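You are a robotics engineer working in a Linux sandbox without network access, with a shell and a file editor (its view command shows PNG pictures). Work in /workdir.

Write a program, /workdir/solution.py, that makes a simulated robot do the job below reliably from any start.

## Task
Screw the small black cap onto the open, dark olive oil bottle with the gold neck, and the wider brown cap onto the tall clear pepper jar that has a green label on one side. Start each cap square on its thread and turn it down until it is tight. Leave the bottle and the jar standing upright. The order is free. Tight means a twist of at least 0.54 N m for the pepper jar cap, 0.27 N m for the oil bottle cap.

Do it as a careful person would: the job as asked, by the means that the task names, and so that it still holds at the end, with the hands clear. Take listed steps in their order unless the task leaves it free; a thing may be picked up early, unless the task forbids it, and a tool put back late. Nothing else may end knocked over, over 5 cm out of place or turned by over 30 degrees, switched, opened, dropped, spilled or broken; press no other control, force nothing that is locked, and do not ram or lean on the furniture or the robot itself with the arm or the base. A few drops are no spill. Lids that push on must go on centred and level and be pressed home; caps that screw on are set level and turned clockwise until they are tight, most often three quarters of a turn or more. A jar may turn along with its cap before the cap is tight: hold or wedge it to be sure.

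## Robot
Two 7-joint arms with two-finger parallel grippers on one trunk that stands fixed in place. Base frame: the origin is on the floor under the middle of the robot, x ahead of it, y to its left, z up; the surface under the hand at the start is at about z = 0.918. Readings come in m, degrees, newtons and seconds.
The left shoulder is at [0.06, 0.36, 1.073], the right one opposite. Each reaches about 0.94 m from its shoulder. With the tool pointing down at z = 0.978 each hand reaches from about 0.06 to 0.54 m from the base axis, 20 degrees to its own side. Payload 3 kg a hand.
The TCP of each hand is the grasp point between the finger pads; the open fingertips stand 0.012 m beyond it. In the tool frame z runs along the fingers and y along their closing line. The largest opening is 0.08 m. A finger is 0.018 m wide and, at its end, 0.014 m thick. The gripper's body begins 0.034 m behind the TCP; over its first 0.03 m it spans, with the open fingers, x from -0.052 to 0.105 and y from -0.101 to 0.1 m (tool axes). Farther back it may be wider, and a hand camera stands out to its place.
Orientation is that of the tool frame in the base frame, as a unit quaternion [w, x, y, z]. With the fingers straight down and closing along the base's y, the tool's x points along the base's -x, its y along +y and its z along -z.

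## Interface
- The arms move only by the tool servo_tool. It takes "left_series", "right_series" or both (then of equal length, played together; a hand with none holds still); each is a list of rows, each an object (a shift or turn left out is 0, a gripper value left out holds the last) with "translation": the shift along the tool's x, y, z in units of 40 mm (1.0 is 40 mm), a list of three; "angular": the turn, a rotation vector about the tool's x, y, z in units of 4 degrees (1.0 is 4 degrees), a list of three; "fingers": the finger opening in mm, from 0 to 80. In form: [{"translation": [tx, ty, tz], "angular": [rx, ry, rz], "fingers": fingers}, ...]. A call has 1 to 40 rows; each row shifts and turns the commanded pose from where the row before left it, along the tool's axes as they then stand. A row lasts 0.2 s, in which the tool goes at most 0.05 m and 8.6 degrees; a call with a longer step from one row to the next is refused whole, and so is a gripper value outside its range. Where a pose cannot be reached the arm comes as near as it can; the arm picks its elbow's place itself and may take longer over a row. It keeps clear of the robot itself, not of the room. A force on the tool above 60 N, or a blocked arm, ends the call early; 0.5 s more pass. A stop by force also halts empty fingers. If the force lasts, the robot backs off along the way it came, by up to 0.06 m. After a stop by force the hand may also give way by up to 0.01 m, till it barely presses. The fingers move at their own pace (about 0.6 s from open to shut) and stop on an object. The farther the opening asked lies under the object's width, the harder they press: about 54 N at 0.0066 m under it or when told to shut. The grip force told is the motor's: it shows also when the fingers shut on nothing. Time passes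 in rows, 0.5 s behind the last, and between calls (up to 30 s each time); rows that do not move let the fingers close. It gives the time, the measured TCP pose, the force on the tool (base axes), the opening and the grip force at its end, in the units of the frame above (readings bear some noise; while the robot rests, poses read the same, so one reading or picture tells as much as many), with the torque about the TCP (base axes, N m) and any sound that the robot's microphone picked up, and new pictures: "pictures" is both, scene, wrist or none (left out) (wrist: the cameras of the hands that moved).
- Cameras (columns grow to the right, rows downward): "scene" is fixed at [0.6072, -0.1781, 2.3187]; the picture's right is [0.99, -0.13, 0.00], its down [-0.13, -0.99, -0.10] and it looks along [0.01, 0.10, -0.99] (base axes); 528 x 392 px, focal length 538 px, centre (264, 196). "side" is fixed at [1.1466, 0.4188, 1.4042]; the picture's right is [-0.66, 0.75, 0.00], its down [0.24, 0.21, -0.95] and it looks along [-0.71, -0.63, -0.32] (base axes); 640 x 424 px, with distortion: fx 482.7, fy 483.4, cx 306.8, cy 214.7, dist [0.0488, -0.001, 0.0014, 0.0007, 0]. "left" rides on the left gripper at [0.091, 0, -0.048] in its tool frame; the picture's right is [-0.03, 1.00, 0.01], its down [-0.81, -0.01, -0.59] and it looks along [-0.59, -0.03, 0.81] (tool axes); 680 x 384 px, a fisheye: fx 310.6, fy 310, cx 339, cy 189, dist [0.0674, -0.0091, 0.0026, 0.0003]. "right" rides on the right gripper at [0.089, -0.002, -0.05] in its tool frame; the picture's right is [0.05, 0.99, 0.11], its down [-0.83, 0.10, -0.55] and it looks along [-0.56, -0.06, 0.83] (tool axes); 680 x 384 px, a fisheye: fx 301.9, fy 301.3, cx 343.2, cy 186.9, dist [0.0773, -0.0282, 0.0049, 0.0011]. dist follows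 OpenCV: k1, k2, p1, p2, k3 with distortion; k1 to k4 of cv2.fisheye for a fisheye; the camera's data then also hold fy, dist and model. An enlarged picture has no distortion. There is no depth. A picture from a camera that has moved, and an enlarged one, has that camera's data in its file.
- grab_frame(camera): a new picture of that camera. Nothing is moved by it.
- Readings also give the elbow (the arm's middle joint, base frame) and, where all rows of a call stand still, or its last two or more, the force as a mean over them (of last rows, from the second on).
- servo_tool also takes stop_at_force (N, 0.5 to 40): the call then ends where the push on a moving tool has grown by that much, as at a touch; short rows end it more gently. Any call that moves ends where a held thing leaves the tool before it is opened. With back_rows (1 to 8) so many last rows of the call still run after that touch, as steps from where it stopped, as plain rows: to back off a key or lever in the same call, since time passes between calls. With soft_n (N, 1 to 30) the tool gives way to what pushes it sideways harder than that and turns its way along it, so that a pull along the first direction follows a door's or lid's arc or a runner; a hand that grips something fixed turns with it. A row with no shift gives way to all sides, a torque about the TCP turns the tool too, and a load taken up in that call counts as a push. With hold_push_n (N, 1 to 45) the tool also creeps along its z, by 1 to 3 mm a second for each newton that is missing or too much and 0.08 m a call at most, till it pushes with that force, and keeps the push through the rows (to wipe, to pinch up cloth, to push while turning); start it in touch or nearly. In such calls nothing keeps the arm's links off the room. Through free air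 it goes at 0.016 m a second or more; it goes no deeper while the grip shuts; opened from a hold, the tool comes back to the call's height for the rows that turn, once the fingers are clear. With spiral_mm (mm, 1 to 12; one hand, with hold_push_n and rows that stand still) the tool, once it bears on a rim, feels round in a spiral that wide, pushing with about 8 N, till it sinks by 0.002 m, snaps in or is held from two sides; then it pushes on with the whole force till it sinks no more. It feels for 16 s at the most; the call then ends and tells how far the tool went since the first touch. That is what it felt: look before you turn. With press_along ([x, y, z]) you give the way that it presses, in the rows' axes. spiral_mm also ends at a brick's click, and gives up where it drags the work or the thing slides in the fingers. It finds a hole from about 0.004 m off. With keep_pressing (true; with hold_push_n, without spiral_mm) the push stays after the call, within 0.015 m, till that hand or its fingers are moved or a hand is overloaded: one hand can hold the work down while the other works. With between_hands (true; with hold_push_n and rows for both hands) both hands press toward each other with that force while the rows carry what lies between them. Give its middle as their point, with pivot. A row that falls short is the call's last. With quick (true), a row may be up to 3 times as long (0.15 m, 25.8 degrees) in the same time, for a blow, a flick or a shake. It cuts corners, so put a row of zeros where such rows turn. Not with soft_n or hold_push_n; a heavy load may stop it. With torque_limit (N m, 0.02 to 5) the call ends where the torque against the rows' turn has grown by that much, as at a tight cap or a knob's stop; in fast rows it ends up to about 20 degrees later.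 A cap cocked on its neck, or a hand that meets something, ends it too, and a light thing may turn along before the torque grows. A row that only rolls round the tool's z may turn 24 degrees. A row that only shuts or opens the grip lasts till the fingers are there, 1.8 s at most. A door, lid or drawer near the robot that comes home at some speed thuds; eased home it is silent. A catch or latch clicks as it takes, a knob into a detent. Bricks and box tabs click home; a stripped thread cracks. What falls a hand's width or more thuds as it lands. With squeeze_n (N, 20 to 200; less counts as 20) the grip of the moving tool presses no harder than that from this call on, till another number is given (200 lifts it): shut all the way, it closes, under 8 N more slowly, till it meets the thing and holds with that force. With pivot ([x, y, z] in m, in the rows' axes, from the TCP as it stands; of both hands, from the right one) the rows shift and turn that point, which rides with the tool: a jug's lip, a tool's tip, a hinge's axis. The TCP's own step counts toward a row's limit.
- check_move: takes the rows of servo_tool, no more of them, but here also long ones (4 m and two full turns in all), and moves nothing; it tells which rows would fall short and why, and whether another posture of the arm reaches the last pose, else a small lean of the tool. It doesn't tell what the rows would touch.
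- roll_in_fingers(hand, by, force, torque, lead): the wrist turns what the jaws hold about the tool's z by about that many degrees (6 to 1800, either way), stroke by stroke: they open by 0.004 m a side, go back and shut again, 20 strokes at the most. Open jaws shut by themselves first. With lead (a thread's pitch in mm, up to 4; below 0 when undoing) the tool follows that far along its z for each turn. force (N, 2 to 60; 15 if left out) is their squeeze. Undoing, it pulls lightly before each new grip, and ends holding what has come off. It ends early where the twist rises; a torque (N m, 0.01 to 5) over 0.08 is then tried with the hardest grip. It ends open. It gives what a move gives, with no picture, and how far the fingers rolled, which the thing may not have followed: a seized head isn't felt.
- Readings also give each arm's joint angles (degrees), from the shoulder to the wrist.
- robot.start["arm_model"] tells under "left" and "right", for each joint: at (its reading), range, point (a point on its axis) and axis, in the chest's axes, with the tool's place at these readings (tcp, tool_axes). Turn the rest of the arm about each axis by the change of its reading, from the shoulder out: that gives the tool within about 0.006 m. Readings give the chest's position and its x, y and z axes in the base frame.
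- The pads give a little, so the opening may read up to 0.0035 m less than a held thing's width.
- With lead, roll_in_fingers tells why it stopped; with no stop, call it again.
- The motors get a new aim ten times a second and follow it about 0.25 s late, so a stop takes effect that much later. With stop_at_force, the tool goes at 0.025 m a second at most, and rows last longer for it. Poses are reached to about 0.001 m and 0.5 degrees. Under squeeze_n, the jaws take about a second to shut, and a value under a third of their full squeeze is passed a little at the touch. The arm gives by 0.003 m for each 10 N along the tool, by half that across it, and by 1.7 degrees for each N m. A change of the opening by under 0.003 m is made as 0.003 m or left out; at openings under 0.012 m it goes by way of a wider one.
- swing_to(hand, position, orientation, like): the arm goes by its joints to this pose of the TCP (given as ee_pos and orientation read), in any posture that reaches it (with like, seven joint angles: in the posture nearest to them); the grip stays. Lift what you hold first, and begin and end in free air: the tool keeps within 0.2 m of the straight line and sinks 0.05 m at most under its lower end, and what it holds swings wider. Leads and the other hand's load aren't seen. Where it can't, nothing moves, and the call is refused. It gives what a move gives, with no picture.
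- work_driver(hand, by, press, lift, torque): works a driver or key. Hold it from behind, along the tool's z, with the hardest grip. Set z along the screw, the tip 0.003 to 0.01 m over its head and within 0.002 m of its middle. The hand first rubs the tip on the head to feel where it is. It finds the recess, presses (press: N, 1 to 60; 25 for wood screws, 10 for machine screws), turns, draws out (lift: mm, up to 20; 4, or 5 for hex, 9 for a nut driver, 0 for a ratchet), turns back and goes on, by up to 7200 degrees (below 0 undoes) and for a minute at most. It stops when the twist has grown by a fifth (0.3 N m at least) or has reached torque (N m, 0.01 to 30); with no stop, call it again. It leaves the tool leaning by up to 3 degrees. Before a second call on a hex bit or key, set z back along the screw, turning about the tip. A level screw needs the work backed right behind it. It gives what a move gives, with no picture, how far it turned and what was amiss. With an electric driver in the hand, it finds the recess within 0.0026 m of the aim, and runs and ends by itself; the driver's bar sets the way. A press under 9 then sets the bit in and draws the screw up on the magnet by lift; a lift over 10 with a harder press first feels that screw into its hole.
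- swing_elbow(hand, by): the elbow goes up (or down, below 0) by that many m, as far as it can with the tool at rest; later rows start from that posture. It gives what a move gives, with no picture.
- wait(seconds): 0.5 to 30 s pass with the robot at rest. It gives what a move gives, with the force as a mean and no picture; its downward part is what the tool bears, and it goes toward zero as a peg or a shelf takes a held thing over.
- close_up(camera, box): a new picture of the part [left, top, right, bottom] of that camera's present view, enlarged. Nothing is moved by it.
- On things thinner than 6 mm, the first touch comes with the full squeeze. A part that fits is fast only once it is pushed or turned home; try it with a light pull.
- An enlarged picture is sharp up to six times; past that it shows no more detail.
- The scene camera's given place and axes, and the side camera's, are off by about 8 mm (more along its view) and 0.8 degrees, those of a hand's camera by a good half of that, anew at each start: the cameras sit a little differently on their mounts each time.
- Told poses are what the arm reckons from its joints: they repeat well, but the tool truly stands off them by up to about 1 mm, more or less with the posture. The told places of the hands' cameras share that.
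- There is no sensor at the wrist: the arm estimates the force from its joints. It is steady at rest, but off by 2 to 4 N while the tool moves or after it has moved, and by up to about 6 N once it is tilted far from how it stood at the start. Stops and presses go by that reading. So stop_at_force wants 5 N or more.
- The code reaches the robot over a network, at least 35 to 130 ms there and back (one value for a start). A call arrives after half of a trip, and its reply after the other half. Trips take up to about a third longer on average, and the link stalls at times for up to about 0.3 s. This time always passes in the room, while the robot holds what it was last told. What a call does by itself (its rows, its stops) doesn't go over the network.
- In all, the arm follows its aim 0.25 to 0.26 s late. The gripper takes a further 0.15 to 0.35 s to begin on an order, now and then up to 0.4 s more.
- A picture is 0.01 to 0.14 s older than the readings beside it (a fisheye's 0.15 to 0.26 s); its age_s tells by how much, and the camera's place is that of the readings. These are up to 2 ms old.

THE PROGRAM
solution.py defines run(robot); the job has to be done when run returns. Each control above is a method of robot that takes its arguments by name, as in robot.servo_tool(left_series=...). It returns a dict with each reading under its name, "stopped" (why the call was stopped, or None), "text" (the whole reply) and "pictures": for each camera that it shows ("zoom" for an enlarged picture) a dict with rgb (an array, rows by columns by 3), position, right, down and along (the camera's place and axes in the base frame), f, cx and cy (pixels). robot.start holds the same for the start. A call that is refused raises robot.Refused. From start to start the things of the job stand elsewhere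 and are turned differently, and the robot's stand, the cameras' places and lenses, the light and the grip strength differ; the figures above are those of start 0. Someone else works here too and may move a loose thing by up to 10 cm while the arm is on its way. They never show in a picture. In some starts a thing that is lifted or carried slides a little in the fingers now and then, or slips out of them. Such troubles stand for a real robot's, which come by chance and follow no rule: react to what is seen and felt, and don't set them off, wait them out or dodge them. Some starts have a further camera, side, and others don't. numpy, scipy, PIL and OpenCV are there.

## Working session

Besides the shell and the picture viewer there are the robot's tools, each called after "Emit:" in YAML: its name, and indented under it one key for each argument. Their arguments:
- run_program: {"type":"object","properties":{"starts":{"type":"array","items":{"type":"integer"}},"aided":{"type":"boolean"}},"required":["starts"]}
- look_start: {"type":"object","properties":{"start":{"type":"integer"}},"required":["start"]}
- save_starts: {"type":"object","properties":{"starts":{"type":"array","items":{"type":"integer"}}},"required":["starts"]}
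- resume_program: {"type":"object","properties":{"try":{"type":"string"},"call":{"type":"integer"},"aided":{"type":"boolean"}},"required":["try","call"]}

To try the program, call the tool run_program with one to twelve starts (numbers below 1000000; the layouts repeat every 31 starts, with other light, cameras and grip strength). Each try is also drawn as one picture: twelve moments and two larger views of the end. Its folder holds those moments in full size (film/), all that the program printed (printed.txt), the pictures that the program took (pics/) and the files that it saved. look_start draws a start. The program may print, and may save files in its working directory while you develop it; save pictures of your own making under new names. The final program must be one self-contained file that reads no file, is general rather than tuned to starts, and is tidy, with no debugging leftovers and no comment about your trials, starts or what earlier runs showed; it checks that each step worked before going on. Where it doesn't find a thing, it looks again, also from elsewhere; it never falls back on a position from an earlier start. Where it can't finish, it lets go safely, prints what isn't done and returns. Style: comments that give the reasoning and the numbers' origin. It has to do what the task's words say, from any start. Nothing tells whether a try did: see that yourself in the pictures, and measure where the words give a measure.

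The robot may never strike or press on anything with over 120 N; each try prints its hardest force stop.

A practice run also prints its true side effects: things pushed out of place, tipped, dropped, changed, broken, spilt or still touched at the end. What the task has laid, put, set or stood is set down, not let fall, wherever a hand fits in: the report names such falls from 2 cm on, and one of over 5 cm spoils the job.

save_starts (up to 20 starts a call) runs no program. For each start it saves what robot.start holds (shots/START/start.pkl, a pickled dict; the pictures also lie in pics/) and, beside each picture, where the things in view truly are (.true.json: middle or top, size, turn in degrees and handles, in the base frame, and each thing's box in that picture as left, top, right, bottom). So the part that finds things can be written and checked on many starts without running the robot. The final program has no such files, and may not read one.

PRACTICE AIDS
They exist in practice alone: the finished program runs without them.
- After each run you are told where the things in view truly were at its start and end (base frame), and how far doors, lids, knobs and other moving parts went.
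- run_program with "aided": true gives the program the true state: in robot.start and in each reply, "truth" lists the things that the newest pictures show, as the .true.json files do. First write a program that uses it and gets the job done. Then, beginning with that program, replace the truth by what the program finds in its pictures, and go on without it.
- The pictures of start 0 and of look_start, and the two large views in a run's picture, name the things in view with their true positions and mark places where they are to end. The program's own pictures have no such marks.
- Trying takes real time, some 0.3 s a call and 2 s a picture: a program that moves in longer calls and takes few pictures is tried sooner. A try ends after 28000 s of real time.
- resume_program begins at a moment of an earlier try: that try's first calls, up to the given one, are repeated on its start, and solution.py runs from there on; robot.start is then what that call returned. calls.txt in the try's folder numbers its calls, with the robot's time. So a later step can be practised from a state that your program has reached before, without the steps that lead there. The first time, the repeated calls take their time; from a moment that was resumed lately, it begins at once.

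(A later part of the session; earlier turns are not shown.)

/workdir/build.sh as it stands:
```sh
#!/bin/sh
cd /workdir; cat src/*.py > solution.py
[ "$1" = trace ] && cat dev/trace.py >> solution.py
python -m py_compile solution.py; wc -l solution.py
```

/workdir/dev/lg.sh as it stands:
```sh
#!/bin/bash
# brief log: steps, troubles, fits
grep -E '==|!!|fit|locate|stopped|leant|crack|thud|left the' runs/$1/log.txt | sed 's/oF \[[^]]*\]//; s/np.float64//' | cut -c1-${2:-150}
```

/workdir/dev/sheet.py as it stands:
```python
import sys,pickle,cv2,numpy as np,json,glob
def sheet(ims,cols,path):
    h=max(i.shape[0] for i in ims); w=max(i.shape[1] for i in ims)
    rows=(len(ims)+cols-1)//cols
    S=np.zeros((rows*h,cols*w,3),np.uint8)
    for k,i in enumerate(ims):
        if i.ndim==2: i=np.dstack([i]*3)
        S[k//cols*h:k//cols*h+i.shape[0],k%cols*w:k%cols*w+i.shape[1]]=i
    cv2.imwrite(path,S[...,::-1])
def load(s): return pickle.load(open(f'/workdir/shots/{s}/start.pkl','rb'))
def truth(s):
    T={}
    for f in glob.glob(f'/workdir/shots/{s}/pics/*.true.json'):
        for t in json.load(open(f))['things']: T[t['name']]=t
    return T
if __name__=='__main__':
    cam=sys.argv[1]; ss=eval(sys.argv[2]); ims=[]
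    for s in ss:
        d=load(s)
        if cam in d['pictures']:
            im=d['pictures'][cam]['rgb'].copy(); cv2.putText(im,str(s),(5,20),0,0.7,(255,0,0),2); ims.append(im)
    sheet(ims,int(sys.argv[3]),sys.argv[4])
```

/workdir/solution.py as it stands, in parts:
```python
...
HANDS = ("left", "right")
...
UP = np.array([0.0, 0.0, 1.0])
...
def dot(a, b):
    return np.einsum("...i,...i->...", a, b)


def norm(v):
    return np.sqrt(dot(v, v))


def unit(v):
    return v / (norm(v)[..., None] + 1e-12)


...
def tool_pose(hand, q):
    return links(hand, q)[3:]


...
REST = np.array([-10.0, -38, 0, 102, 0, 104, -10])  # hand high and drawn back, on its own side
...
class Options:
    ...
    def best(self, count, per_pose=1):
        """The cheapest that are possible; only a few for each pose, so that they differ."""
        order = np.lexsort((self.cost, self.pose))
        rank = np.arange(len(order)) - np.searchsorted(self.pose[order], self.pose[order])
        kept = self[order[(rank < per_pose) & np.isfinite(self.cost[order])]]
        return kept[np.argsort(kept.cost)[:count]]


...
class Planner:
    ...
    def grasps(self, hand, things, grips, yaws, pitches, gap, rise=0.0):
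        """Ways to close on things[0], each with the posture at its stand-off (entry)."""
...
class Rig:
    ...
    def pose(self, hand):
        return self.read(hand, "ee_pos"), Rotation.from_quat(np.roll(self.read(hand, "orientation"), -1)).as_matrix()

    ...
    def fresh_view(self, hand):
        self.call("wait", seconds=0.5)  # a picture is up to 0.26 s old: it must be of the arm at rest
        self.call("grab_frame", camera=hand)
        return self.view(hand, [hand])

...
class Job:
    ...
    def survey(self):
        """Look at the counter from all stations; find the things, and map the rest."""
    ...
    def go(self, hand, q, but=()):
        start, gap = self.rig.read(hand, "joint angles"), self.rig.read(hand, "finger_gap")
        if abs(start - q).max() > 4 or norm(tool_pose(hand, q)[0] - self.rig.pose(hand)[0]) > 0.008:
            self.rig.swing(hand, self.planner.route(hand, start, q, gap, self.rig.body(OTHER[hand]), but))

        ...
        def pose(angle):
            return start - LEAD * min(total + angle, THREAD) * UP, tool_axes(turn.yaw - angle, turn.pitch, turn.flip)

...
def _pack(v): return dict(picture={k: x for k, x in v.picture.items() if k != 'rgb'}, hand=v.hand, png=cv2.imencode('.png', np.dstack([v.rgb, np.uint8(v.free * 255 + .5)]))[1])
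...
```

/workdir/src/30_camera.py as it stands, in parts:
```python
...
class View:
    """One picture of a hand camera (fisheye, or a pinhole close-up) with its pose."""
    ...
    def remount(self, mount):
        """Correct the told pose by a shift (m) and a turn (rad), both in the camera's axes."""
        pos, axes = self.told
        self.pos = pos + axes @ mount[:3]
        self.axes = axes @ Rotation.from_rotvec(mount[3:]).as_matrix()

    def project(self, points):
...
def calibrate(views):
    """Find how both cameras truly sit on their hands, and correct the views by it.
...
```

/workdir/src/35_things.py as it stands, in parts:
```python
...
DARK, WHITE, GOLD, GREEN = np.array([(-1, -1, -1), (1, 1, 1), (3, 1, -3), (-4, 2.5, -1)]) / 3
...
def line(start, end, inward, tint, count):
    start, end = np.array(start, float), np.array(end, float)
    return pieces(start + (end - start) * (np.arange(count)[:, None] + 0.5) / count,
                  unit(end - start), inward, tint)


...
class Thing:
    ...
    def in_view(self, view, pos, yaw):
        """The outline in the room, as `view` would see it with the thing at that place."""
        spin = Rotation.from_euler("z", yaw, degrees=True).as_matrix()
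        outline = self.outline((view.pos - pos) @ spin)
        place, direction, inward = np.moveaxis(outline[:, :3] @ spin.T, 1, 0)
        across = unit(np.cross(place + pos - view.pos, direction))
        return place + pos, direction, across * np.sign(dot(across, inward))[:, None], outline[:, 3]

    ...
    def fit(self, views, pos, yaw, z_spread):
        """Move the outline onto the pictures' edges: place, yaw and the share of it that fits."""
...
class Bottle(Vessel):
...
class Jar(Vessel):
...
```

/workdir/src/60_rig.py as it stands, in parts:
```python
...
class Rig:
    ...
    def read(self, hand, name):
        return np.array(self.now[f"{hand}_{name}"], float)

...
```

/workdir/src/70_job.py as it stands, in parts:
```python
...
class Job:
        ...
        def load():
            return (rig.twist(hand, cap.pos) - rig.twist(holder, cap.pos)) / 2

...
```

```bash
cd /workdir && sed 's/oF \[[^]]*\]//' runs/019_start2/log.txt | cut -c1-200 | sed -n '13,70p' | grep -v ' swing '; dev/lg.sh 019_start2 | tail -22
```

```text
  39   #12 t35 servo l 13  [0.5189 0.1997 1.4815] yaw 104.8 F [-1.6, -0.1, -0.9] Tz 0.02  oTz -0.19 gap 0.0799 0.1   
  42 mounts {'left': array([ 0.0005, -0.0001,  0.0062,  0.0013,  0.0001, -0.0033]), 'right': array([ 0.0044, -0.0007,  0.0028,  0.0038, -0.0046, -0.008 ])}
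  53 locate oil bottle [ 0.4522 -0.0607  0.9088] yaw 43.0 share 0.78 ERR [0.2 0.3 0.8] yaw -87.0 tilt 0
  58 locate pepper jar [ 0.605  -0.0949  0.908 ] yaw 329.1 share 0.56 ERR [2.  0.1 0. ] yaw 1.1 tilt 0
  59 locate black cap [0.6597 0.0974 0.9068] yaw 87.4 share 0.93 
  60 locate brown cap [0.711  0.0219 0.907 ] yaw -2.3 share 0.86 
  60 fit oil bottle 20 [ 0.4525 -0.0608  0.9075] moved [ 0.3 -0.1  0. ] yaw 89.5 share 0.76 ERR [ 0.5  0.2 -0.5] yaw -40.5 tilt 0
  60 fit pepper jar 20 [ 0.605  -0.0949  0.9075] moved [-0.  0.  0.] yaw 329.1 share 0.55 ERR [ 2.   0.1 -0.5] yaw 1.1 tilt 0
  60 fit black cap 20 [0.6595 0.0974 0.9075] moved [-0.3  0.  -0. ] yaw 87.1 share 0.92 
  60 fit brown cap 20 [0.7107 0.0219 0.9075] moved [-0.3 -0.  -0. ] yaw 21.2 share 0.85 
  62 == SEAT oil bottle
  62 == TAKE black cap [l y-60 p90 f1 h0.017 c0.3 ] 0.054400000000000004
  81   #15 t63 servo l 1  [0.519  0.1999 1.4813] yaw 104.8 F [-1.1, 0.2, -2.8] Tz -0.08  oTz 0.04 gap 0.0541 0.1   
  85 fit black cap 1 [0.6601 0.0966 0.9075] moved [ 0.7 -0.8 -0. ] yaw 87.3 share 0.90 ERR [ 1.1 -0.4 -0.5] yaw 136.3 tilt 0
  86   #20 t68 servo l 4  [0.6601 0.0961 0.9518] yaw 30.0 F [-0.7, 1.1, -2.3] Tz 0.16  oTz -0.05 gap 0.0541 0.1   
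  87 fit black cap 1 [0.6605 0.0961 0.9075] moved [ 0.4 -0.5  0. ] yaw 88.6 share 0.88 ERR [ 1.5 -0.9 -0.5] yaw 137.6 tilt 0
  89   #23 t72 servo l 7 {'stop_at_force': 10} [0.6604 0.0965 0.924 ] yaw 30.0 F [-2.0, 1.1, -1.2] Tz 0.11  oTz -0.01 gap 0.0541 0.1   
  91   #24 t74 servo l 1  [0.6603 0.0967 0.9242] yaw 30.0 F [-0.2, 2.2, -2.9] Tz 0.18  oTz -0.03 gap 0.03 42.2   
  95   #25 t76 servo l 9  [0.6601 0.097  1.004 ] yaw 30.0 F [0.6, 0.7, -2.7] Tz 0.06  oTz -0.03 gap 0.03 41.9   
 101 fit black cap 1 [ 0.4536 -0.0603  1.2183] moved [0.6 0.8 0.3] yaw 3.7 share 0.86 ERR [ 2.6 -0.3  0.3] yaw 32.7 tilt 0
 101 fit oil bottle 1 [ 0.4538 -0.0609  0.9075] moved [ 1.3 -0.1  0. ] yaw 49.1 share 0.69 ERR [ 1.8  0.1 -0.5] yaw -80.9 tilt 0
 103   #29 t81 servo l 4  [ 0.4519 -0.0611  1.1827] yaw 60.1 F [-0.2, 1.3, -1.7] Tz 0.06  oTz 0.02 gap 0.0297 41.6   
 105 fit black cap 1 [ 0.4531 -0.0606  1.1659] moved [-0.   0.2 -0.1] yaw -1.6 share 0.66 ERR [ 2.1 -0.6 -0.1] yaw 27.4 tilt 0
 105 fit oil bottle 1 [ 0.4546 -0.0615  0.9075] moved [ 0.8 -0.6  0. ] yaw 50.9 share 0.68 ERR [ 2.6 -0.5 -0.5] yaw -79.1 tilt 0
 107   #32 t84 servo l 3  [ 0.4546 -0.0624  1.1707] yaw 59.6 F [1.1, 2.8, 0.9] Tz 0.09  oTz 0.05 gap 0.0297 41.7   
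 110   #33 t85 servo l 11 {'stop_at_force': 6} [ 0.4548 -0.0624  1.1674] yaw 59.6 F [-1.0, 0.7, -1.6] Tz -0.01  oTz -0.01 gap 0.0297 41.6  stopped in row 6 (left hand): the force on the tool changed b
 111   #34 t86 servo l 1  [ 0.4547 -0.0624  1.1717] yaw 59.6 F [-0.7, -0.9, -3.2] Tz -0.1  oTz 0.01 gap 0.0297 41.8   
 112   #35 t87 servo l 1  [ 0.4562 -0.0635  1.1717] yaw 60.2 F [-0.8, 1.2, -1.8] Tz 0.12  oTz 0.0 gap 0.0297 42.0   
 115   #36 t89 servo l 11 {'stop_at_force': 6} [ 0.4556 -0.063   1.1676] yaw 60.1 F [-2.2, 1.0, -3.0] Tz -0.08  oTz 0.0 gap 0.0297 41.6  stopped in row 5 (left hand): the force on the tool changed by 
 117   #37 t90 servo l 1  [ 0.4558 -0.0633  1.1725] yaw 60.1 F [0.5, 0.4, -3.0] Tz -0.03  oTz -0.01 gap 0.0297 42.1   
 118   #38 t90 servo l 2  [ 0.4514 -0.0605  1.1709] yaw 60.1 F [-1.6, 1.2, -2.9] Tz 0.08  oTz -0.01 gap 0.0297 41.7   
 120   #39 t92 servo l 11 {'stop_at_force': 6} [ 0.4512 -0.0605  1.1674] yaw 60.1 F [-2.1, 1.4, -0.6] Tz 0.0  oTz -0.01 gap 0.0297 42.1  stopped in row 4 (left hand): the force on the tool changed by 
 121   #40 t93 servo l 1  [ 0.4516 -0.0606  1.1725] yaw 60.1 F [-0.9, 1.0, -3.2] Tz 0.01  oTz 0.0 gap 0.0297 41.5   
 122   #41 t94 servo l 1  [ 0.456  -0.0605  1.1708] yaw 60.2 F [1.8, 0.5, -2.0] Tz -0.06  oTz 0.01 gap 0.0297 42.4   
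 124   #42 t95 servo l 11 {'stop_at_force': 6} [ 0.4553 -0.0607  1.1673] yaw 60.1 F [0.1, 2.5, -2.8] Tz 0.03  oTz -0.02 gap 0.0297 42.4  stopped in row 5 (left hand): the force on the tool changed by 
 125   #43 t96 servo l 1  [ 0.4556 -0.0607  1.1718] yaw 60.1 F [0.7, 1.2, -4.8] Tz 0.14  oTz 0.0 gap 0.0297 42.0   
 127   #44 t97 servo l 2  [ 0.4512 -0.0635  1.1717] yaw 60.1 F [-0.6, 0.2, -2.8] Tz 0.01  oTz -0.01 gap 0.0297 42.6   
 129   #45 t99 servo l 11 {'stop_at_force': 6} [ 0.451  -0.0634  1.1675] yaw 60.1 F [0.1, 1.8, -3.0] Tz -0.02  oTz -0.02 gap 0.0297 42.5  stopped in row 5 (left hand): the force on the tool changed by
 130   #46 t99 servo l 1  [ 0.4511 -0.0634  1.1717] yaw 60.1 F [0.4, 1.3, -1.8] Tz -0.06  oTz 0.0 gap 0.0297 42.0   
 131   #47 t100 servo l 2  [ 0.4538 -0.0588  1.1717] yaw 59.6 F [-1.5, 0.5, -2.8] Tz -0.01  oTz -0.01 gap 0.0297 41.6   
 133   #48 t102 servo l 11 {'stop_at_force': 6} [ 0.4531 -0.0592  1.1673] yaw 59.8 F [-0.5, 1.3, -1.5] Tz 0.03  oTz 0.0 gap 0.0297 42.2  stopped in row 5 (left hand): the force on the tool changed by 
 135   #49 t103 servo l 1  [ 0.4533 -0.0591  1.1726] yaw 59.8 F [-1.4, -0.1, -2.6] Tz -0.05  oTz -0.01 gap 0.0297 41.8   
 136   #50 t104 servo l 2  [ 0.4541 -0.0647  1.1709] yaw 59.8 F [-0.8, -0.3, -2.7] Tz -0.03  oTz 0.0 gap 0.0297 41.4   
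 138   #51 t106 servo l 11 {'stop_at_force': 6} [ 0.4541 -0.0645  1.1672] yaw 59.8 F [1.4, 0.5, -3.4] Tz 0.16  oTz 0.0 gap 0.0297 42.1  stopped in row 5 (left hand): the force on the tool changed by a
 139   #52 t106 servo l 1  [ 0.4543 -0.0646  1.1726] yaw 59.8 F [-0.9, -1.0, -1.5] Tz 0.08  oTz 0.0 gap 0.0297 42.4   
 139 !! TROUBLE the black cap did not go over the neck
 139 == LET_GO
 140   #53 t108 servo l 1  [ 0.4542 -0.0646  1.1725] yaw 59.8 F [-0.7, -0.8, -1.3] Tz 0.08  oTz -0.03 gap 0.0548 0.0   heard: thud
 142   #54 t109 servo l 6  [ 0.4539 -0.0646  1.2526] yaw 59.8 F [-1.8, -0.4, -4.4] Tz -0.02  oTz -0.08 gap 0.0548 0.0   
 145 == SEAT oil bottle
 146 == TAKE black cap [l y120 p90 f-1 h0.017 c0.3 ] 0.054400000000000004
 210 fit oil bottle 20 [ 0.4516 -0.0608  0.9094] moved [ 0.1 -0.2  0. ] yaw 181.5 share 0.79 ERR [-0.4  0.2  1.4] yaw 51.5 tilt 0
 210 fit pepper jar 20 [ 0.6039 -0.0947  0.9094] moved [ 0.1 -0.   0. ] yaw 329.1 share 0.57 ERR [0.9 0.3 1.4] yaw 1.1 tilt 0
 210 fit black cap 20 [ 0.4771 -0.1017  0.9094] moved [-0.1 -0.1 -0. ] yaw 0.0 share 0.52 
 210 fit brown cap 20 [0.7099 0.0215 0.9094] moved [-0.4  0.1 -0. ] yaw -2.8 share 0.86 
 211 == SEAT pepper jar
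 211 == TAKE brown cap [l y-165 p90 f-1 h0.017 c0.4 ] 0.08
 229 fit brown cap 1 [0.7092 0.0215 0.9094] moved [-0.7 -0.   0. ] yaw 38.3 share 0.90 ERR [-0.8  0.5  1.4] yaw 100.3 tilt 0
 232 fit brown cap 1 [0.7086 0.0214 0.9094] moved [-0.7 -0.1 -0. ] yaw 61.9 share 0.84 ERR [-1.4  0.4  1.4] yaw 123.9 tilt 0
 245 fit brown cap 1 [ 0.6055 -0.0965  1.1685] moved [ 1.3 -1.4 -0. ] yaw -5.7 share 0.55 ERR [0.5 0.5 1.5] yaw 132.3 tilt 0
 245 fit pepper jar 1 [ 0.6017 -0.096   0.9094] moved [-2.2 -1.2 -0. ] yaw 334.3 share 0.46 ERR [-1.3 -1.   1.4] yaw 6.3 tilt 0
 247 locate pepper jar [ 0.6068 -0.0886  0.9094] yaw 136.7 share 0.51 ERR [3.8 6.4 1.4] yaw 168.7 tilt 0
 251 fit brown cap 1 [ 0.6009 -0.0951  1.1163] moved [-0.3  0.6  0.2] yaw -3.5 share 0.67 ERR [-0.1  0.9  2.3] yaw 133.5 tilt 0
 252 fit pepper jar 1 [ 0.6025 -0.096   0.9094] moved [ 0.8  0.  -0. ] yaw 332.9 share 0.45 ERR [-0.5 -1.   1.4] yaw 4.9 tilt 0
 253 locate pepper jar [ 0.6025 -0.096   0.9094] yaw 332.9 share 0.45 ERR [-0.5 -1.   1.4] yaw 4.9 tilt 0
 260   #98 t222 servo l 14 {'stop_at_force': 6} [ 0.6021 -0.0949  1.1058] yaw 29.8 F [-2.3, 0.5, -2.9] Tz 0.06  oTz 0.02 gap 0.0604 41.6  stopped in r
 264 fit brown cap 1 [ 0.6039 -0.0947  1.0884] moved [1.4 1.2 0. ] yaw 104.6 share 0.84 ERR [-0.1  1.3  1.4] yaw -117.4 tilt 0
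 264 == TIGHTEN pepper jar
 264 == TAKE pepper jar [l y-117 p5 f1 h0.130 c0.4 ] 0.08
 269 fit pepper jar 1 [ 0.6057 -0.0935  0.9094] moved [3.2 2.5 0. ] yaw 333.4 share 0.38 ERR [1.7 2.5 1.4] yaw 5.4 tilt 0
 271 locate pepper jar [ 0.5508 -0.0519  0.9094] yaw 175.2 share 0.55 ERR [-53.2  44.1   1.4] yaw -152.8 tilt 0
 271 !! TROUBLE the pepper jar is no longer where it was
 271 == LET_GO
```

```bash
cd /workdir && cat dev/lib.py dev/t12.py
```

```text
import glob,pickle,json,sys,time
for f in sorted(glob.glob('/workdir/src/*.py')): exec(compile(open(f).read(),f,'exec'))
sys.path.insert(0,'/workdir/dev')
from sheet import sheet,truth
np.set_printoptions(precision=4,suppress=True,linewidth=200)
STARTS=[0,1,2,3,4,5,6,7,8,9,10,11,12,14,17,18,19,20,21,22,24,25,27,29]
def survey(s):
    d=pickle.load(open(glob.glob(f'/workdir/runs/01[45]_start{s}/survey.pkl')[0],'rb')); V=[]
    for r in d:
        sp=[body(h,np.array(r[h+'_joint angles'])) for h in HANDS]
        for h in HANDS:
            v=View(r['pictures'][h],h); v.hide(np.vstack([c for c,_ in sp]),np.concatenate([x for _,x in sp])+0.003); V.append(v)
    return V
def calibrated(s):
    V=survey(s); M=pickle.load(open('/workdir/out/mounts.pkl','rb'))[s]
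    for v in V: v.remount(M[v.hand])
    return V
exec(open('/workdir/dev/lib.py').read())
def crop(v,c,half=0.11,n=260):
    a=unit(c-v.pos); r=unit(np.cross(a,UP)); u=np.cross(r,a)
    vv,uu=np.mgrid[half:-half:n*1j,-half:half:n*1j]
    im=sample(v.rgb.astype(np.float32),v.project(c+uu[...,None]*r+vv[...,None]*u)).astype(np.uint8).copy()
    def proj(P):
        d=P-v.pos; d=d*(norm(c-v.pos)/(d@a))[:,None]+v.pos-c
        return np.c_[(d@r+half),(half-d@u)]/(2*half)*(n-1)
    return im,proj
if __name__=='__main__':
  ims=[]
  for s in eval(sys.argv[1]):
    V=calibrated(s); T=truth(s)['pepper jar']; pos=np.r_[T['centre'][:2],T['foot_top_z'][0]]; j=Jar()
    for v in sorted(V,key=lambda v:norm(v.pos-pos))[:12:2]:
        im,proj=crop(v,pos+0.1*UP)
        for p in proj(j.in_view(v,pos,T['yaw'])[0]): cv2.circle(im,(int(p[0]),int(p[1])),0,(255,255,0),-1)
        ims.append(im)
  sheet(ims,6,'out/a.png')
```

```bash
cd /workdir && cat >> dev/lib.py <<'E'
NAMES = {'oil bottle': 'olive oil bottle', 'pepper jar': 'pepper jar', 'black cap': 'oil bottle cap', 'brown cap': 'pepper jar cap'}
def unpack(p,mount):
    im=cv2.imdecode(p['png'],-1); v=View(dict(p['picture'],rgb=im[...,:3]),p['hand']); v.free[:]=im[...,3]/255; v.remount(mount); return v
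def make(name): 
    b,j=Bottle(),Jar(); return {t.name:t for t in (b,j,b.cap,j.cap)}[name]
def fits(run):
    F=pickle.load(open(f'/workdir/runs/{run}/fits.pkl','rb'))
    for f in F: f['v']=unpack(f['view'],f['mount']); f['run']=run
    return F
def overlay(v,items,k=2):
    im=cv2.resize(v.rgb,None,fx=k,fy=k,interpolation=cv2.INTER_CUBIC)
    m=cv2.resize(v.free,None,fx=k,fy=k)>0.5; im[m^(cv2.erode(m.astype(np.uint8),np.ones((3,3)))>0)]=(0,0,255)
    for t,pos,yaw,col in items:
        for p in v.project(t.in_view(v,pos,yaw)[0]): cv2.circle(im,(int((p[0]+.5)*k),int((p[1]+.5)*k)),1,col,-1)
    return im
def tpos(t): return np.r_[t['centre'][:2],t['foot_top_z'][0]]
E
cat > dev/t15.py <<'E'
exec(open('/workdir/dev/lib.py').read())
ims=[]
for f in fits(sys.argv[1]):
    if f['name']==sys.argv[2]:
        t=make(f['name']); T=f['truth'].get(NAMES[f['name']])
        ims.append(overlay(f['v'],[(t,f['out'][0],f['out'][1],(255,0,0))]+([(t,tpos(T),T['yaw'],(255,255,0))] if T else []))[:,340:1020])
sheet(ims,3,'out/a.png')
E
python dev/t15.py 019_start2 'pepper jar'
```

```text
(no output)
```

View /workdir/out/a.png

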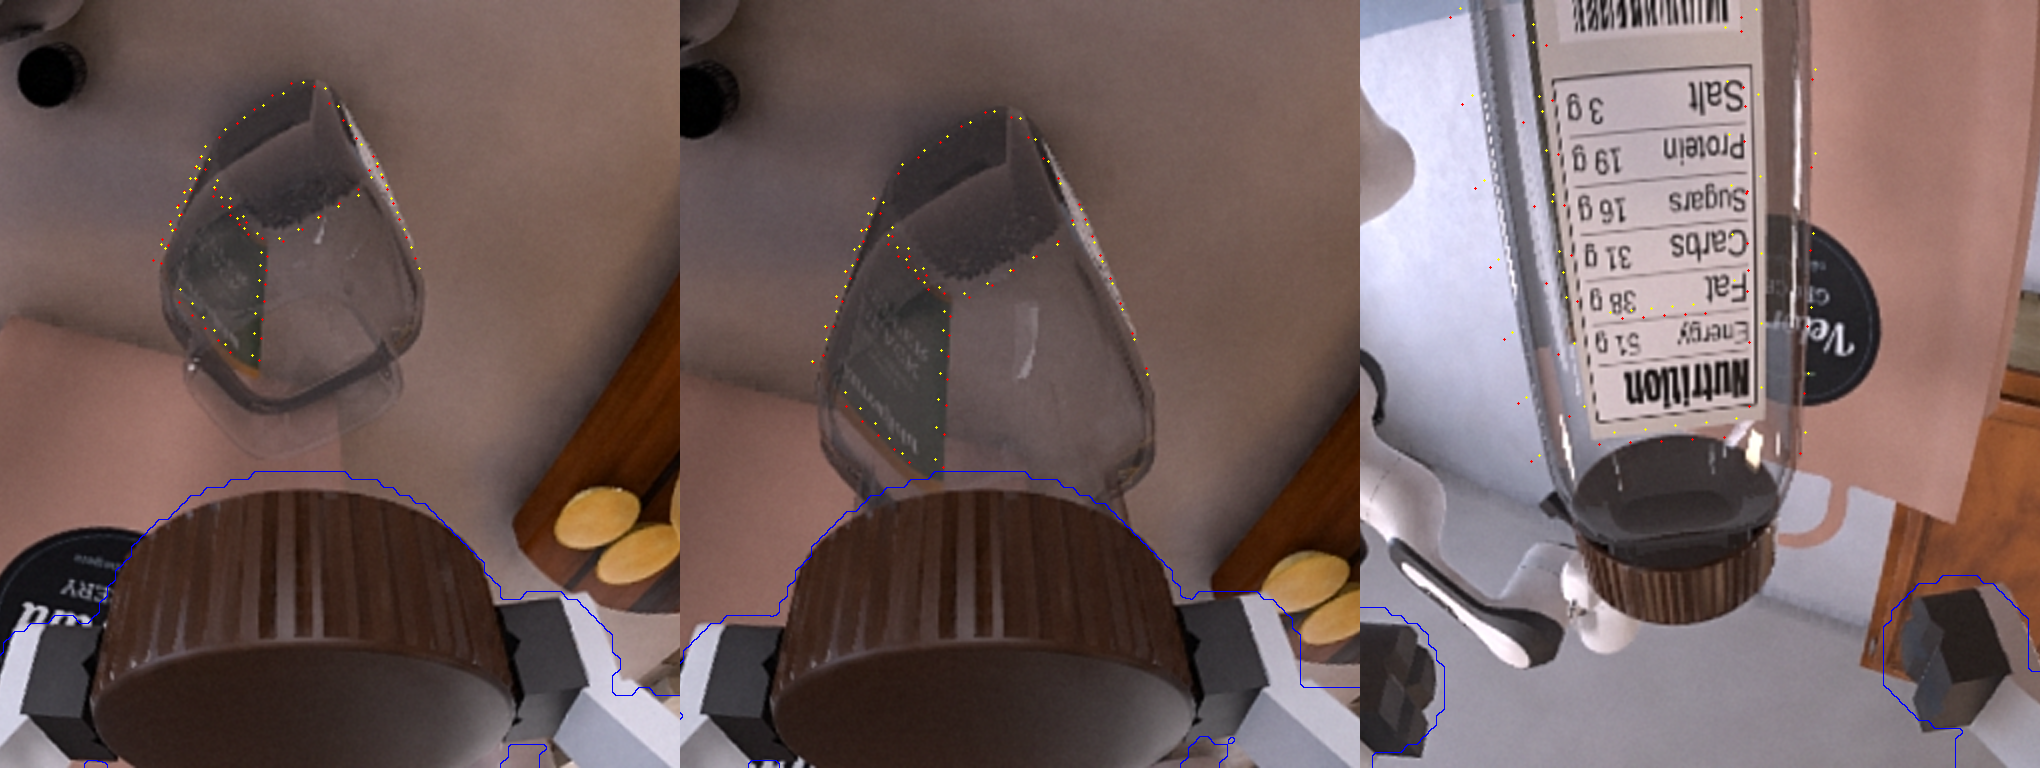

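```bash
cd /workdir && cat > dev/orbit.py <<'E'
def run(robot):
    job=Job(robot); rig=job.rig; job.survey(); P=job.planner; out=[]
    for h in HANDS: job.go(h,REST)
    for hand in HANDS:
        for thing,h,n in ((job.vessels[1],0.15,7),(job.vessels[0],0.2,4)):
            G=P.grasps(hand,[thing],[(h,0.03,0.06),(thing.height+0.02,0,0.06)],np.arange(0,360,15.0),(5,25,50,80),0.08).best(400)
            G=G[G.cost<3]
            tcp,tool=tool_pose(hand,G.entry); cam=tcp+tool@np.array([.09,0,-.05]); look=tool@np.array([-.58,0,.82])
            ok=dot(unit(thing.pos+(h-0.04)*UP-cam),look)>0.88; G=G[ok]; cam=cam[ok]
            d=np.full(len(G),1.0)-G.cost*1e-3
            for k in range(n if len(G) else 0):
                i=d.argmax(); d=np.minimum(d,norm(cam-cam[i]))
                try: job.go(hand,G.entry[i])
                except Trouble: continue
                v=rig.fresh_view(hand); out.append(dict(view=_pack(v),name=thing.name,truth=dict(_TRUTH),pose=rig.pose(hand)))
        job.go(hand,REST)
    pickle.dump(out,open('orbit.pkl','wb')); print(len(out))
E
./build.sh trace; cat dev/orbit.py >> solution.py
```

```text
1420 solution.py
```

Emit:
run_program:
  starts: [2,0,9]
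  aided: true

```text
start 2: the program ran to its end; ended at 250 s after 133 calls; force stops 0; side effects: none; picture: runs/020_start2/film.png
truly, at the start (base frame, m): olive oil bottle middle [0.452, -0.061, 1.029], turned 130.0 degrees; pepper jar middle [0.603, -0.095, 1.006], turned -32.0 degrees; vinegar bottle cap middle [0.588, -0.303, 1.168], turned -156.0 degrees; paper bag middle [0.599, -0.296, 1.04]; vinegar bottle middle [0.588, -0.302, 1.042], turned -156.0 degrees; paper towel roll middle [0.491, -0.62, 1.085], turned -160.0 degrees
truly, at the end (base frame, m): olive oil bottle middle [0.452, -0.061, 1.029], turned 130.0 degrees; pepper jar middle [0.603, -0.095, 1.006], turned -32.0 degrees; vinegar bottle cap middle [0.588, -0.303, 1.168], turned -156.0 degrees; paper towel roll middle [0.491, -0.62, 1.085], turned -160.0 degrees
truly, parts that move: salt jar clasp turns from 0 (shut) to 100 (open) degrees: 0 at the start, 0 to 0 on the way, 0 at the end; salt jar lid turns from 0 (shut) to 125 (open) degrees: -0 at the start, -0 to -0 on the way, -0 at the end
22

start 0: the program ran to its end; ended at 287 s after 159 calls; force stops 0; side effects: none; picture: runs/020_start0/film.png
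truly, at the start (base frame, m): olive oil bottle middle [0.527, -0.195, 1.04], turned 125.0 degrees; pepper jar middle [0.792, -0.124, 1.017], turned 151.0 degrees; vinegar bottle cap middle [0.646, -0.301, 1.179], turned -153.0 degrees; paper bag middle [0.657, -0.294, 1.051]; vinegar bottle middle [0.646, -0.301, 1.053], turned -153.0 degrees; oil bottle cap middle [0.668, 0.094, 0.928], turned -32.0 degrees; salt jar clasp middle [0.723, 0.36, 1.004], turned to 0.0 degrees (shut 0.0, open 100.0); salt jar lid middle [0.753, 0.39, 0.999], turned to -0.0 degrees (shut 0.0, open 125.0)
truly, at the end (base frame, m): olive oil bottle middle [0.527, -0.195, 1.04], turned 125.0 degrees; pepper jar middle [0.792, -0.124, 1.017], turned 151.0 degrees; vinegar bottle cap middle [0.646, -0.301, 1.179], turned -153.0 degrees
truly, parts that move: salt jar clasp turns from 0 (shut) to 100 (open) degrees: 0 at the start, 0 to 0 on the way, 0 at the end; salt jar lid turns from 0 (shut) to 125 (open) degrees: -0 at the start, -0 to -0 on the way, -0 at the end
22

start 9: the program ran to its end; ended at 256 s after 135 calls; force stops 0; side effects: none; picture: runs/020_start9/film.png
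truly, at the start (base frame, m): olive oil bottle middle [0.494, -0.048, 1.036], turned 112.0 degrees; pepper jar middle [0.575, -0.154, 1.013], turned 46.0 degrees; vinegar bottle cap middle [0.514, -0.312, 1.176], turned -164.0 degrees; paper bag middle [0.525, -0.307, 1.048]; vinegar bottle middle [0.514, -0.312, 1.049], turned -164.0 degrees; paper towel roll middle [0.473, -0.54, 1.089], turned 180.0 degrees; salt jar clasp middle [0.687, 0.392, 1.001], turned to 0.0 degrees (shut 0.0, open 100.0); salt jar lid middle [0.724, 0.372, 0.995], turned to -0.0 degrees (shut 0.0, open 125.0); paper towel stand middle [0.473, -0.539, 1.097], turned -150.0 degrees; oil bottle cap middle [0.618, 0.016, 0.924], turned -132.0 degrees; salt jar middle [0.725, 0.371, 0.952], turned -118.0 degrees; squash end middle [0.816, -0.256, 0.965], turned -174.0 degrees; pepper jar cap middle [0.698, -0.023, 0.927], turned -153.0 degrees
truly, at the end (base frame, m): olive oil bottle middle [0.494, -0.048, 1.036], turned 112.0 degrees; pepper jar middle [0.575, -0.154, 1.013], turned 46.0 degrees; vinegar bottle cap middle [0.514, -0.312, 1.176], turned -164.0 degrees; paper towel roll middle [0.473, -0.54, 1.089], turned 180.0 degrees; paper bag middle [0.525, -0.307, 1.048]; vinegar bottle middle [0.514, -0.312, 1.049], turned -164.0 degrees
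truly, parts that move: salt jar clasp turns from 0 (shut) to 100 (open) degrees: 0 at the start, 0 to 0 on the way, 0 at the end; salt jar lid turns from 0 (shut) to 125 (open) degrees: -0 at the start, -0 to -0 on the way, -0 at the end
22
```

```bash
cd /workdir && cat >> dev/lib.py <<'E'
def surveys(run):
    out=[]
    for f in sorted(glob.glob(f'/workdir/runs/{run}/survey*.pkl'),key=lambda f:int(f.split('survey')[1][:-4])):
        d=pickle.load(open(f,'rb')); out.append(([unpack(p,d['mounts'][p['hand']]) for p in d['views']],d['mounts']))
    return out
def orbit(s):
    V,M=surveys(f'020_start{s}')[0]; O=pickle.load(open(f'/workdir/runs/020_start{s}/orbit.pkl','rb'))
    for o in O: o['v']=unpack(o['view'],M[o['view']['hand']])
    return V,M,O
E
cat > dev/t16.py <<'E'
exec(open('/workdir/dev/lib.py').read())
R={}
for s in (2,0,9):
    V,M,O=orbit(s); print(s,'survey',{h:(m*1000).round(1) for h,m in M.items()})
    M=calibrate([o['v'] for o in O]); print('  orbit ',{h:(m*1000).round(1) for h,m in M.items()})
    M=calibrate(V+[o['v'] for o in O]); print('  both  ',{h:(m*1000).round(1) for h,m in M.items()}); R[s]=M
    if s==2: sheet([o['v'].rgb for o in O if o['name']=='pepper jar'][:12],3,'out/a.png'); print(O[0]['truth']['pepper jar'])
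for r in ('016_start2','017_start2','019_start2'):
    for V,M in surveys(r): print(r,{h:(m*1000).round(1) for h,m in M.items()})
pickle.dump(R,open('out/orbit_mounts.pkl','wb'))
E
python dev/t16.py
```

```text
2 survey {'left': array([ 0.1, -0.9,  4.3, -0.3,  0.1, -3. ]), 'right': array([ 5. , -2.1,  2.8,  1.9, -5.6, -7.8])}
  orbit  {'left': array([-0.2, -0.8,  7.4,  1.1, -1.7, -1.6]), 'right': array([ 4. , -1.8,  4.4,  3.5, -5.2, -8. ])}
  both   {'left': array([-0.7, -1.2,  6.7, -0.1, -0.1, -2.6]), 'right': array([ 4. , -2. ,  3.5,  2.7, -4.6, -8.2])}
{'name': 'pepper jar', 'centre': [0.603, -0.095, 1.006], 'size': [0.064, 0.072, 0.197], 'yaw': -32.0, 'tilt': 0, 'foot_top_z': [0.908, 1.105]}
0 survey {'left': array([-1.2,  5. ,  3.4, -5. ,  3.6, -5.2]), 'right': array([ 0.2, -3.2, -3.9, -6.2,  7.2,  5.8])}
  orbit  {'left': array([-0.5,  5. ,  4.9, -2. ,  0.5, -5.4]), 'right': array([ 0.2, -3.9, -2.8, -4.8,  5.8,  5.4])}
  both   {'left': array([-0.9,  4.7,  4.6, -3.5,  1.7, -4.8]), 'right': array([ 0.2, -3.9, -2.8, -5. ,  5.9,  5.7])}
9 survey {'left': array([-2.1, -4.3, 12.3, -0.3, -8.2, -1.9]), 'right': array([-1.3, -0.6,  8.2, -7.6,  2.6,  1.8])}
  orbit  {'left': array([ -3.4,  -2.9,  13. ,   2.5, -10.1,  -3.5]), 'right': array([-1.2,  1.7,  9.8, -4.8,  1.5, -0.6])}
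  both   {'left': array([-3.9, -3.4, 12.8,  0.7, -8.6, -3. ]), 'right': array([-1.1,  1.4,  9.7, -6.5,  1.1,  0.5])}
016_start2 {'left': array([ 0.6, -4. ,  7.7, -1.7, -2.3, -2.6]), 'right': array([ 4.5, -4.6,  3.7,  1.1, -6.8, -7.8])}
016_start2 {'left': array([ 0.9, -0.8,  7.1,  0.3, -1. , -3.8]), 'right': array([ 5.7, -1.1,  4.3,  3.5, -6. , -8. ])}
016_start2 {'left': array([-1.2,  2.2,  4. ,  0.7,  1.9, -4.4]), 'right': array([ 5. ,  1.9,  1.9,  3. , -3.7, -8.6])}
017_start2 {'left': array([ 0.9, -1.2,  7.7,  1.1, -1.8, -4.2]), 'right': array([ 4.4, -0.8,  3.3,  4.2, -5.2, -9.2])}
019_start2 {'left': array([ 0.5, -0.1,  6.2,  1.3,  0.1, -3.3]), 'right': array([ 4.4, -0.7,  2.8,  3.8, -4.6, -8. ])}
019_start2 {'left': array([ 0.1, -0.6,  5.6, -0.5, -0.8, -3.4]), 'right': array([ 4.8, -1. ,  2.8,  2.7, -4.6, -7.9])}
```

View /workdir/out/a.png

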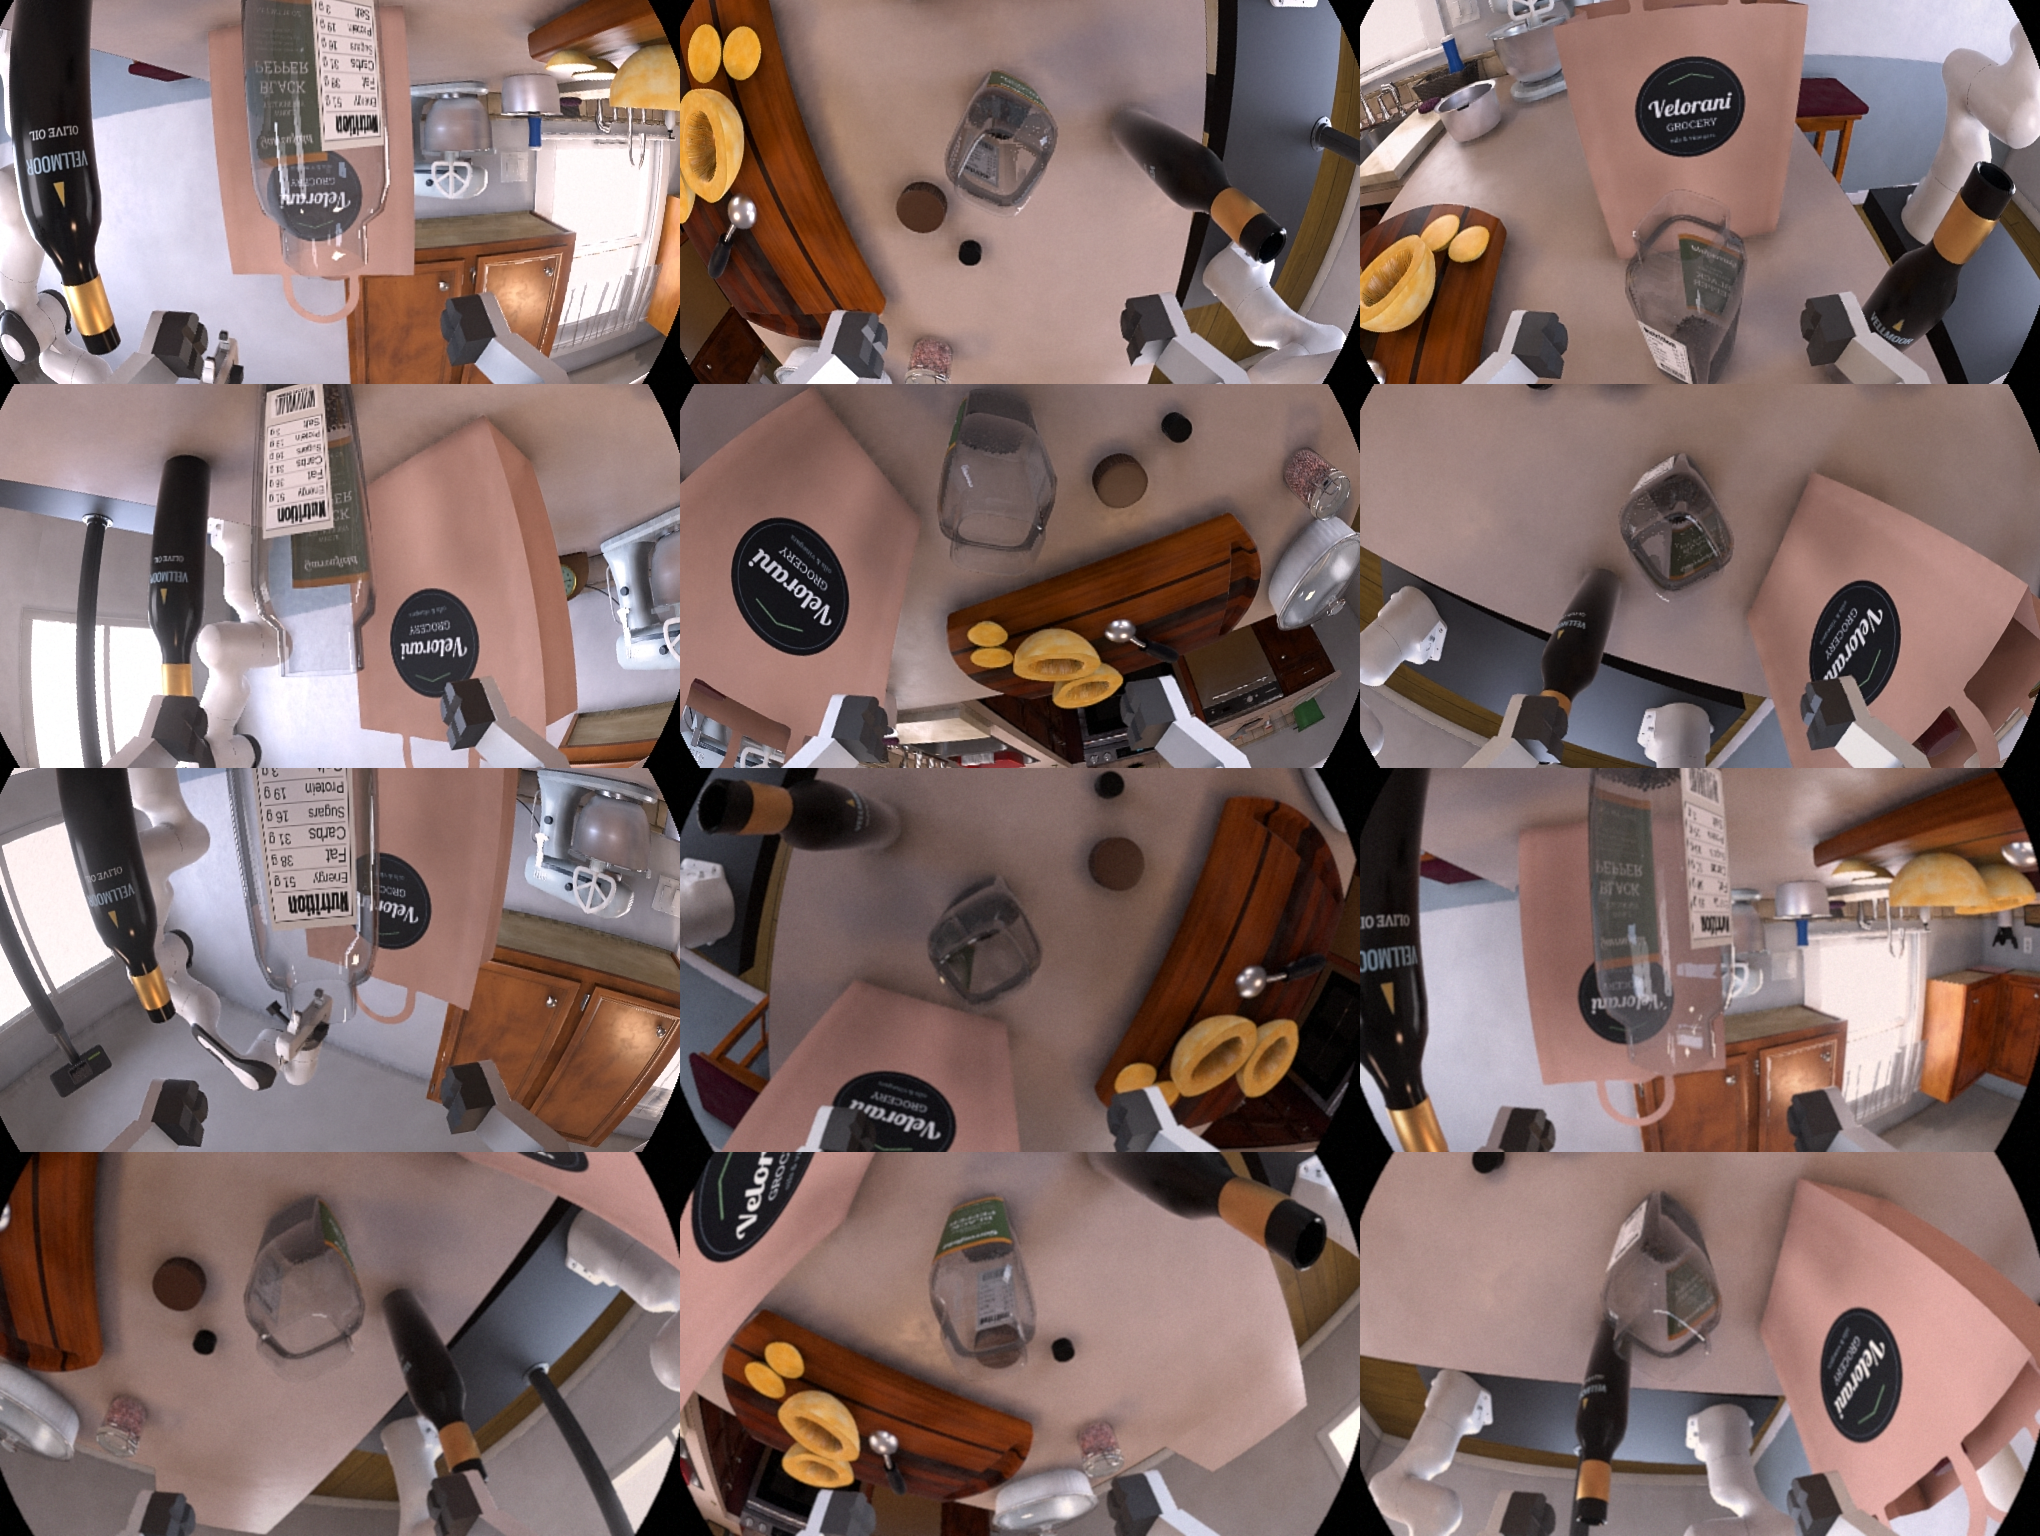

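```bash
cd /workdir && cat > dev/t17.py <<'E'
exec(open('/workdir/dev/lib.py').read())
import copy
class Pads(Thing):
    def __init__(self,y=0.0492,z0=-0.0045,z1=0.011,which=(0,1,2)): self.p=y,z0,z1; self.which=which
    def outline(self,eye):
        y,z0,z1=self.p
        return np.vstack([[line((0.009,s*y,z0+0.002),(0.009,s*y,z1-0.002),(0,-s,0),DARK,6),
                 line((0.007,s*y,z0),(-0.007,s*y,z0),(0,-s,0),DARK,6),
                 line((0.009,s*0.042,z1),(0.009,s*0.048,z1),-UP,DARK,3)][k] for s in (1,-1) for k in self.which])
def local(v,pose):
    l=copy.copy(v); l.pos,l.axes=(v.pos-pose[0])@pose[1],pose[1].T@v.axes; return l
if __name__=='__main__':
  R=pickle.load(open('out/orbit_mounts.pkl','rb')); ims=[]; A=[]
  for s in (2,0,9):
    V,M,O=orbit(s)
    for h in HANDS:
        for o in O: o['v'].remount(R[s][o['v'].hand])
        L=[local(o['v'],o['pose']) for o in O if o['v'].hand==h]
        r=[Pads(which=w).fit(L,np.zeros(3),0,0.01) for w in ((0,1,2),(0,1),(0,2))]
        print(s,h,L[0].pos,*['%s %.2f %.2f |'%((p*1000).round(2),y,sh) for p,y,sh in r]); A.append([x[0] for x in r])
        im=overlay(L[1],[(Pads(),r[0][0],r[0][1],(255,0,0))],5); c=(L[1].project(np.array([0.009,0,0.]))*5).astype(int)
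        ims.append(np.pad(im,((0,300),(0,0),(0,0)))[c[1]-250:c[1]+200,c[0]-900:c[0]+900])
  print(np.mean(A,0)*1000); sheet(ims[::2],1,'out/a.png')
E
python dev/t17.py
```

```text
2 left [ 0.0902  0.0056 -0.0413] [0. 0. 0.] 0.00 0.00 | [0. 0. 0.] 0.00 0.00 | [0. 0. 0.] 0.00 0.00 |
2 right [ 0.0892  0.0068 -0.0414] [0. 0. 0.] 0.00 0.00 | [0. 0. 0.] 0.00 0.00 | [0. 0. 0.] 0.00 0.00 |
0 left [ 0.0852 -0.0004 -0.0461] [0. 0. 0.] 0.00 0.00 | [0. 0. 0.] 0.00 0.00 | [0. 0. 0.] 0.00 0.00 |
0 right [ 0.0945 -0.0018 -0.0503] [0. 0. 0.] 0.00 0.00 | [0. 0. 0.] 0.00 0.00 | [0. 0. 0.] 0.00 0.00 |
9 left [ 0.082  -0.0074 -0.0361] [0. 0. 0.] 0.00 0.00 | [0. 0. 0.] 0.00 0.00 | [0. 0. 0.] 0.00 0.00 |
9 right [ 0.0782 -0.008  -0.0378] [0. 0. 0.] 0.00 0.00 | [0. 0. 0.] 0.00 0.00 | [0. 0. 0.] 0.00 0.00 |
[[0. 0. 0.]
 [0. 0. 0.]
 [0. 0. 0.]]
```

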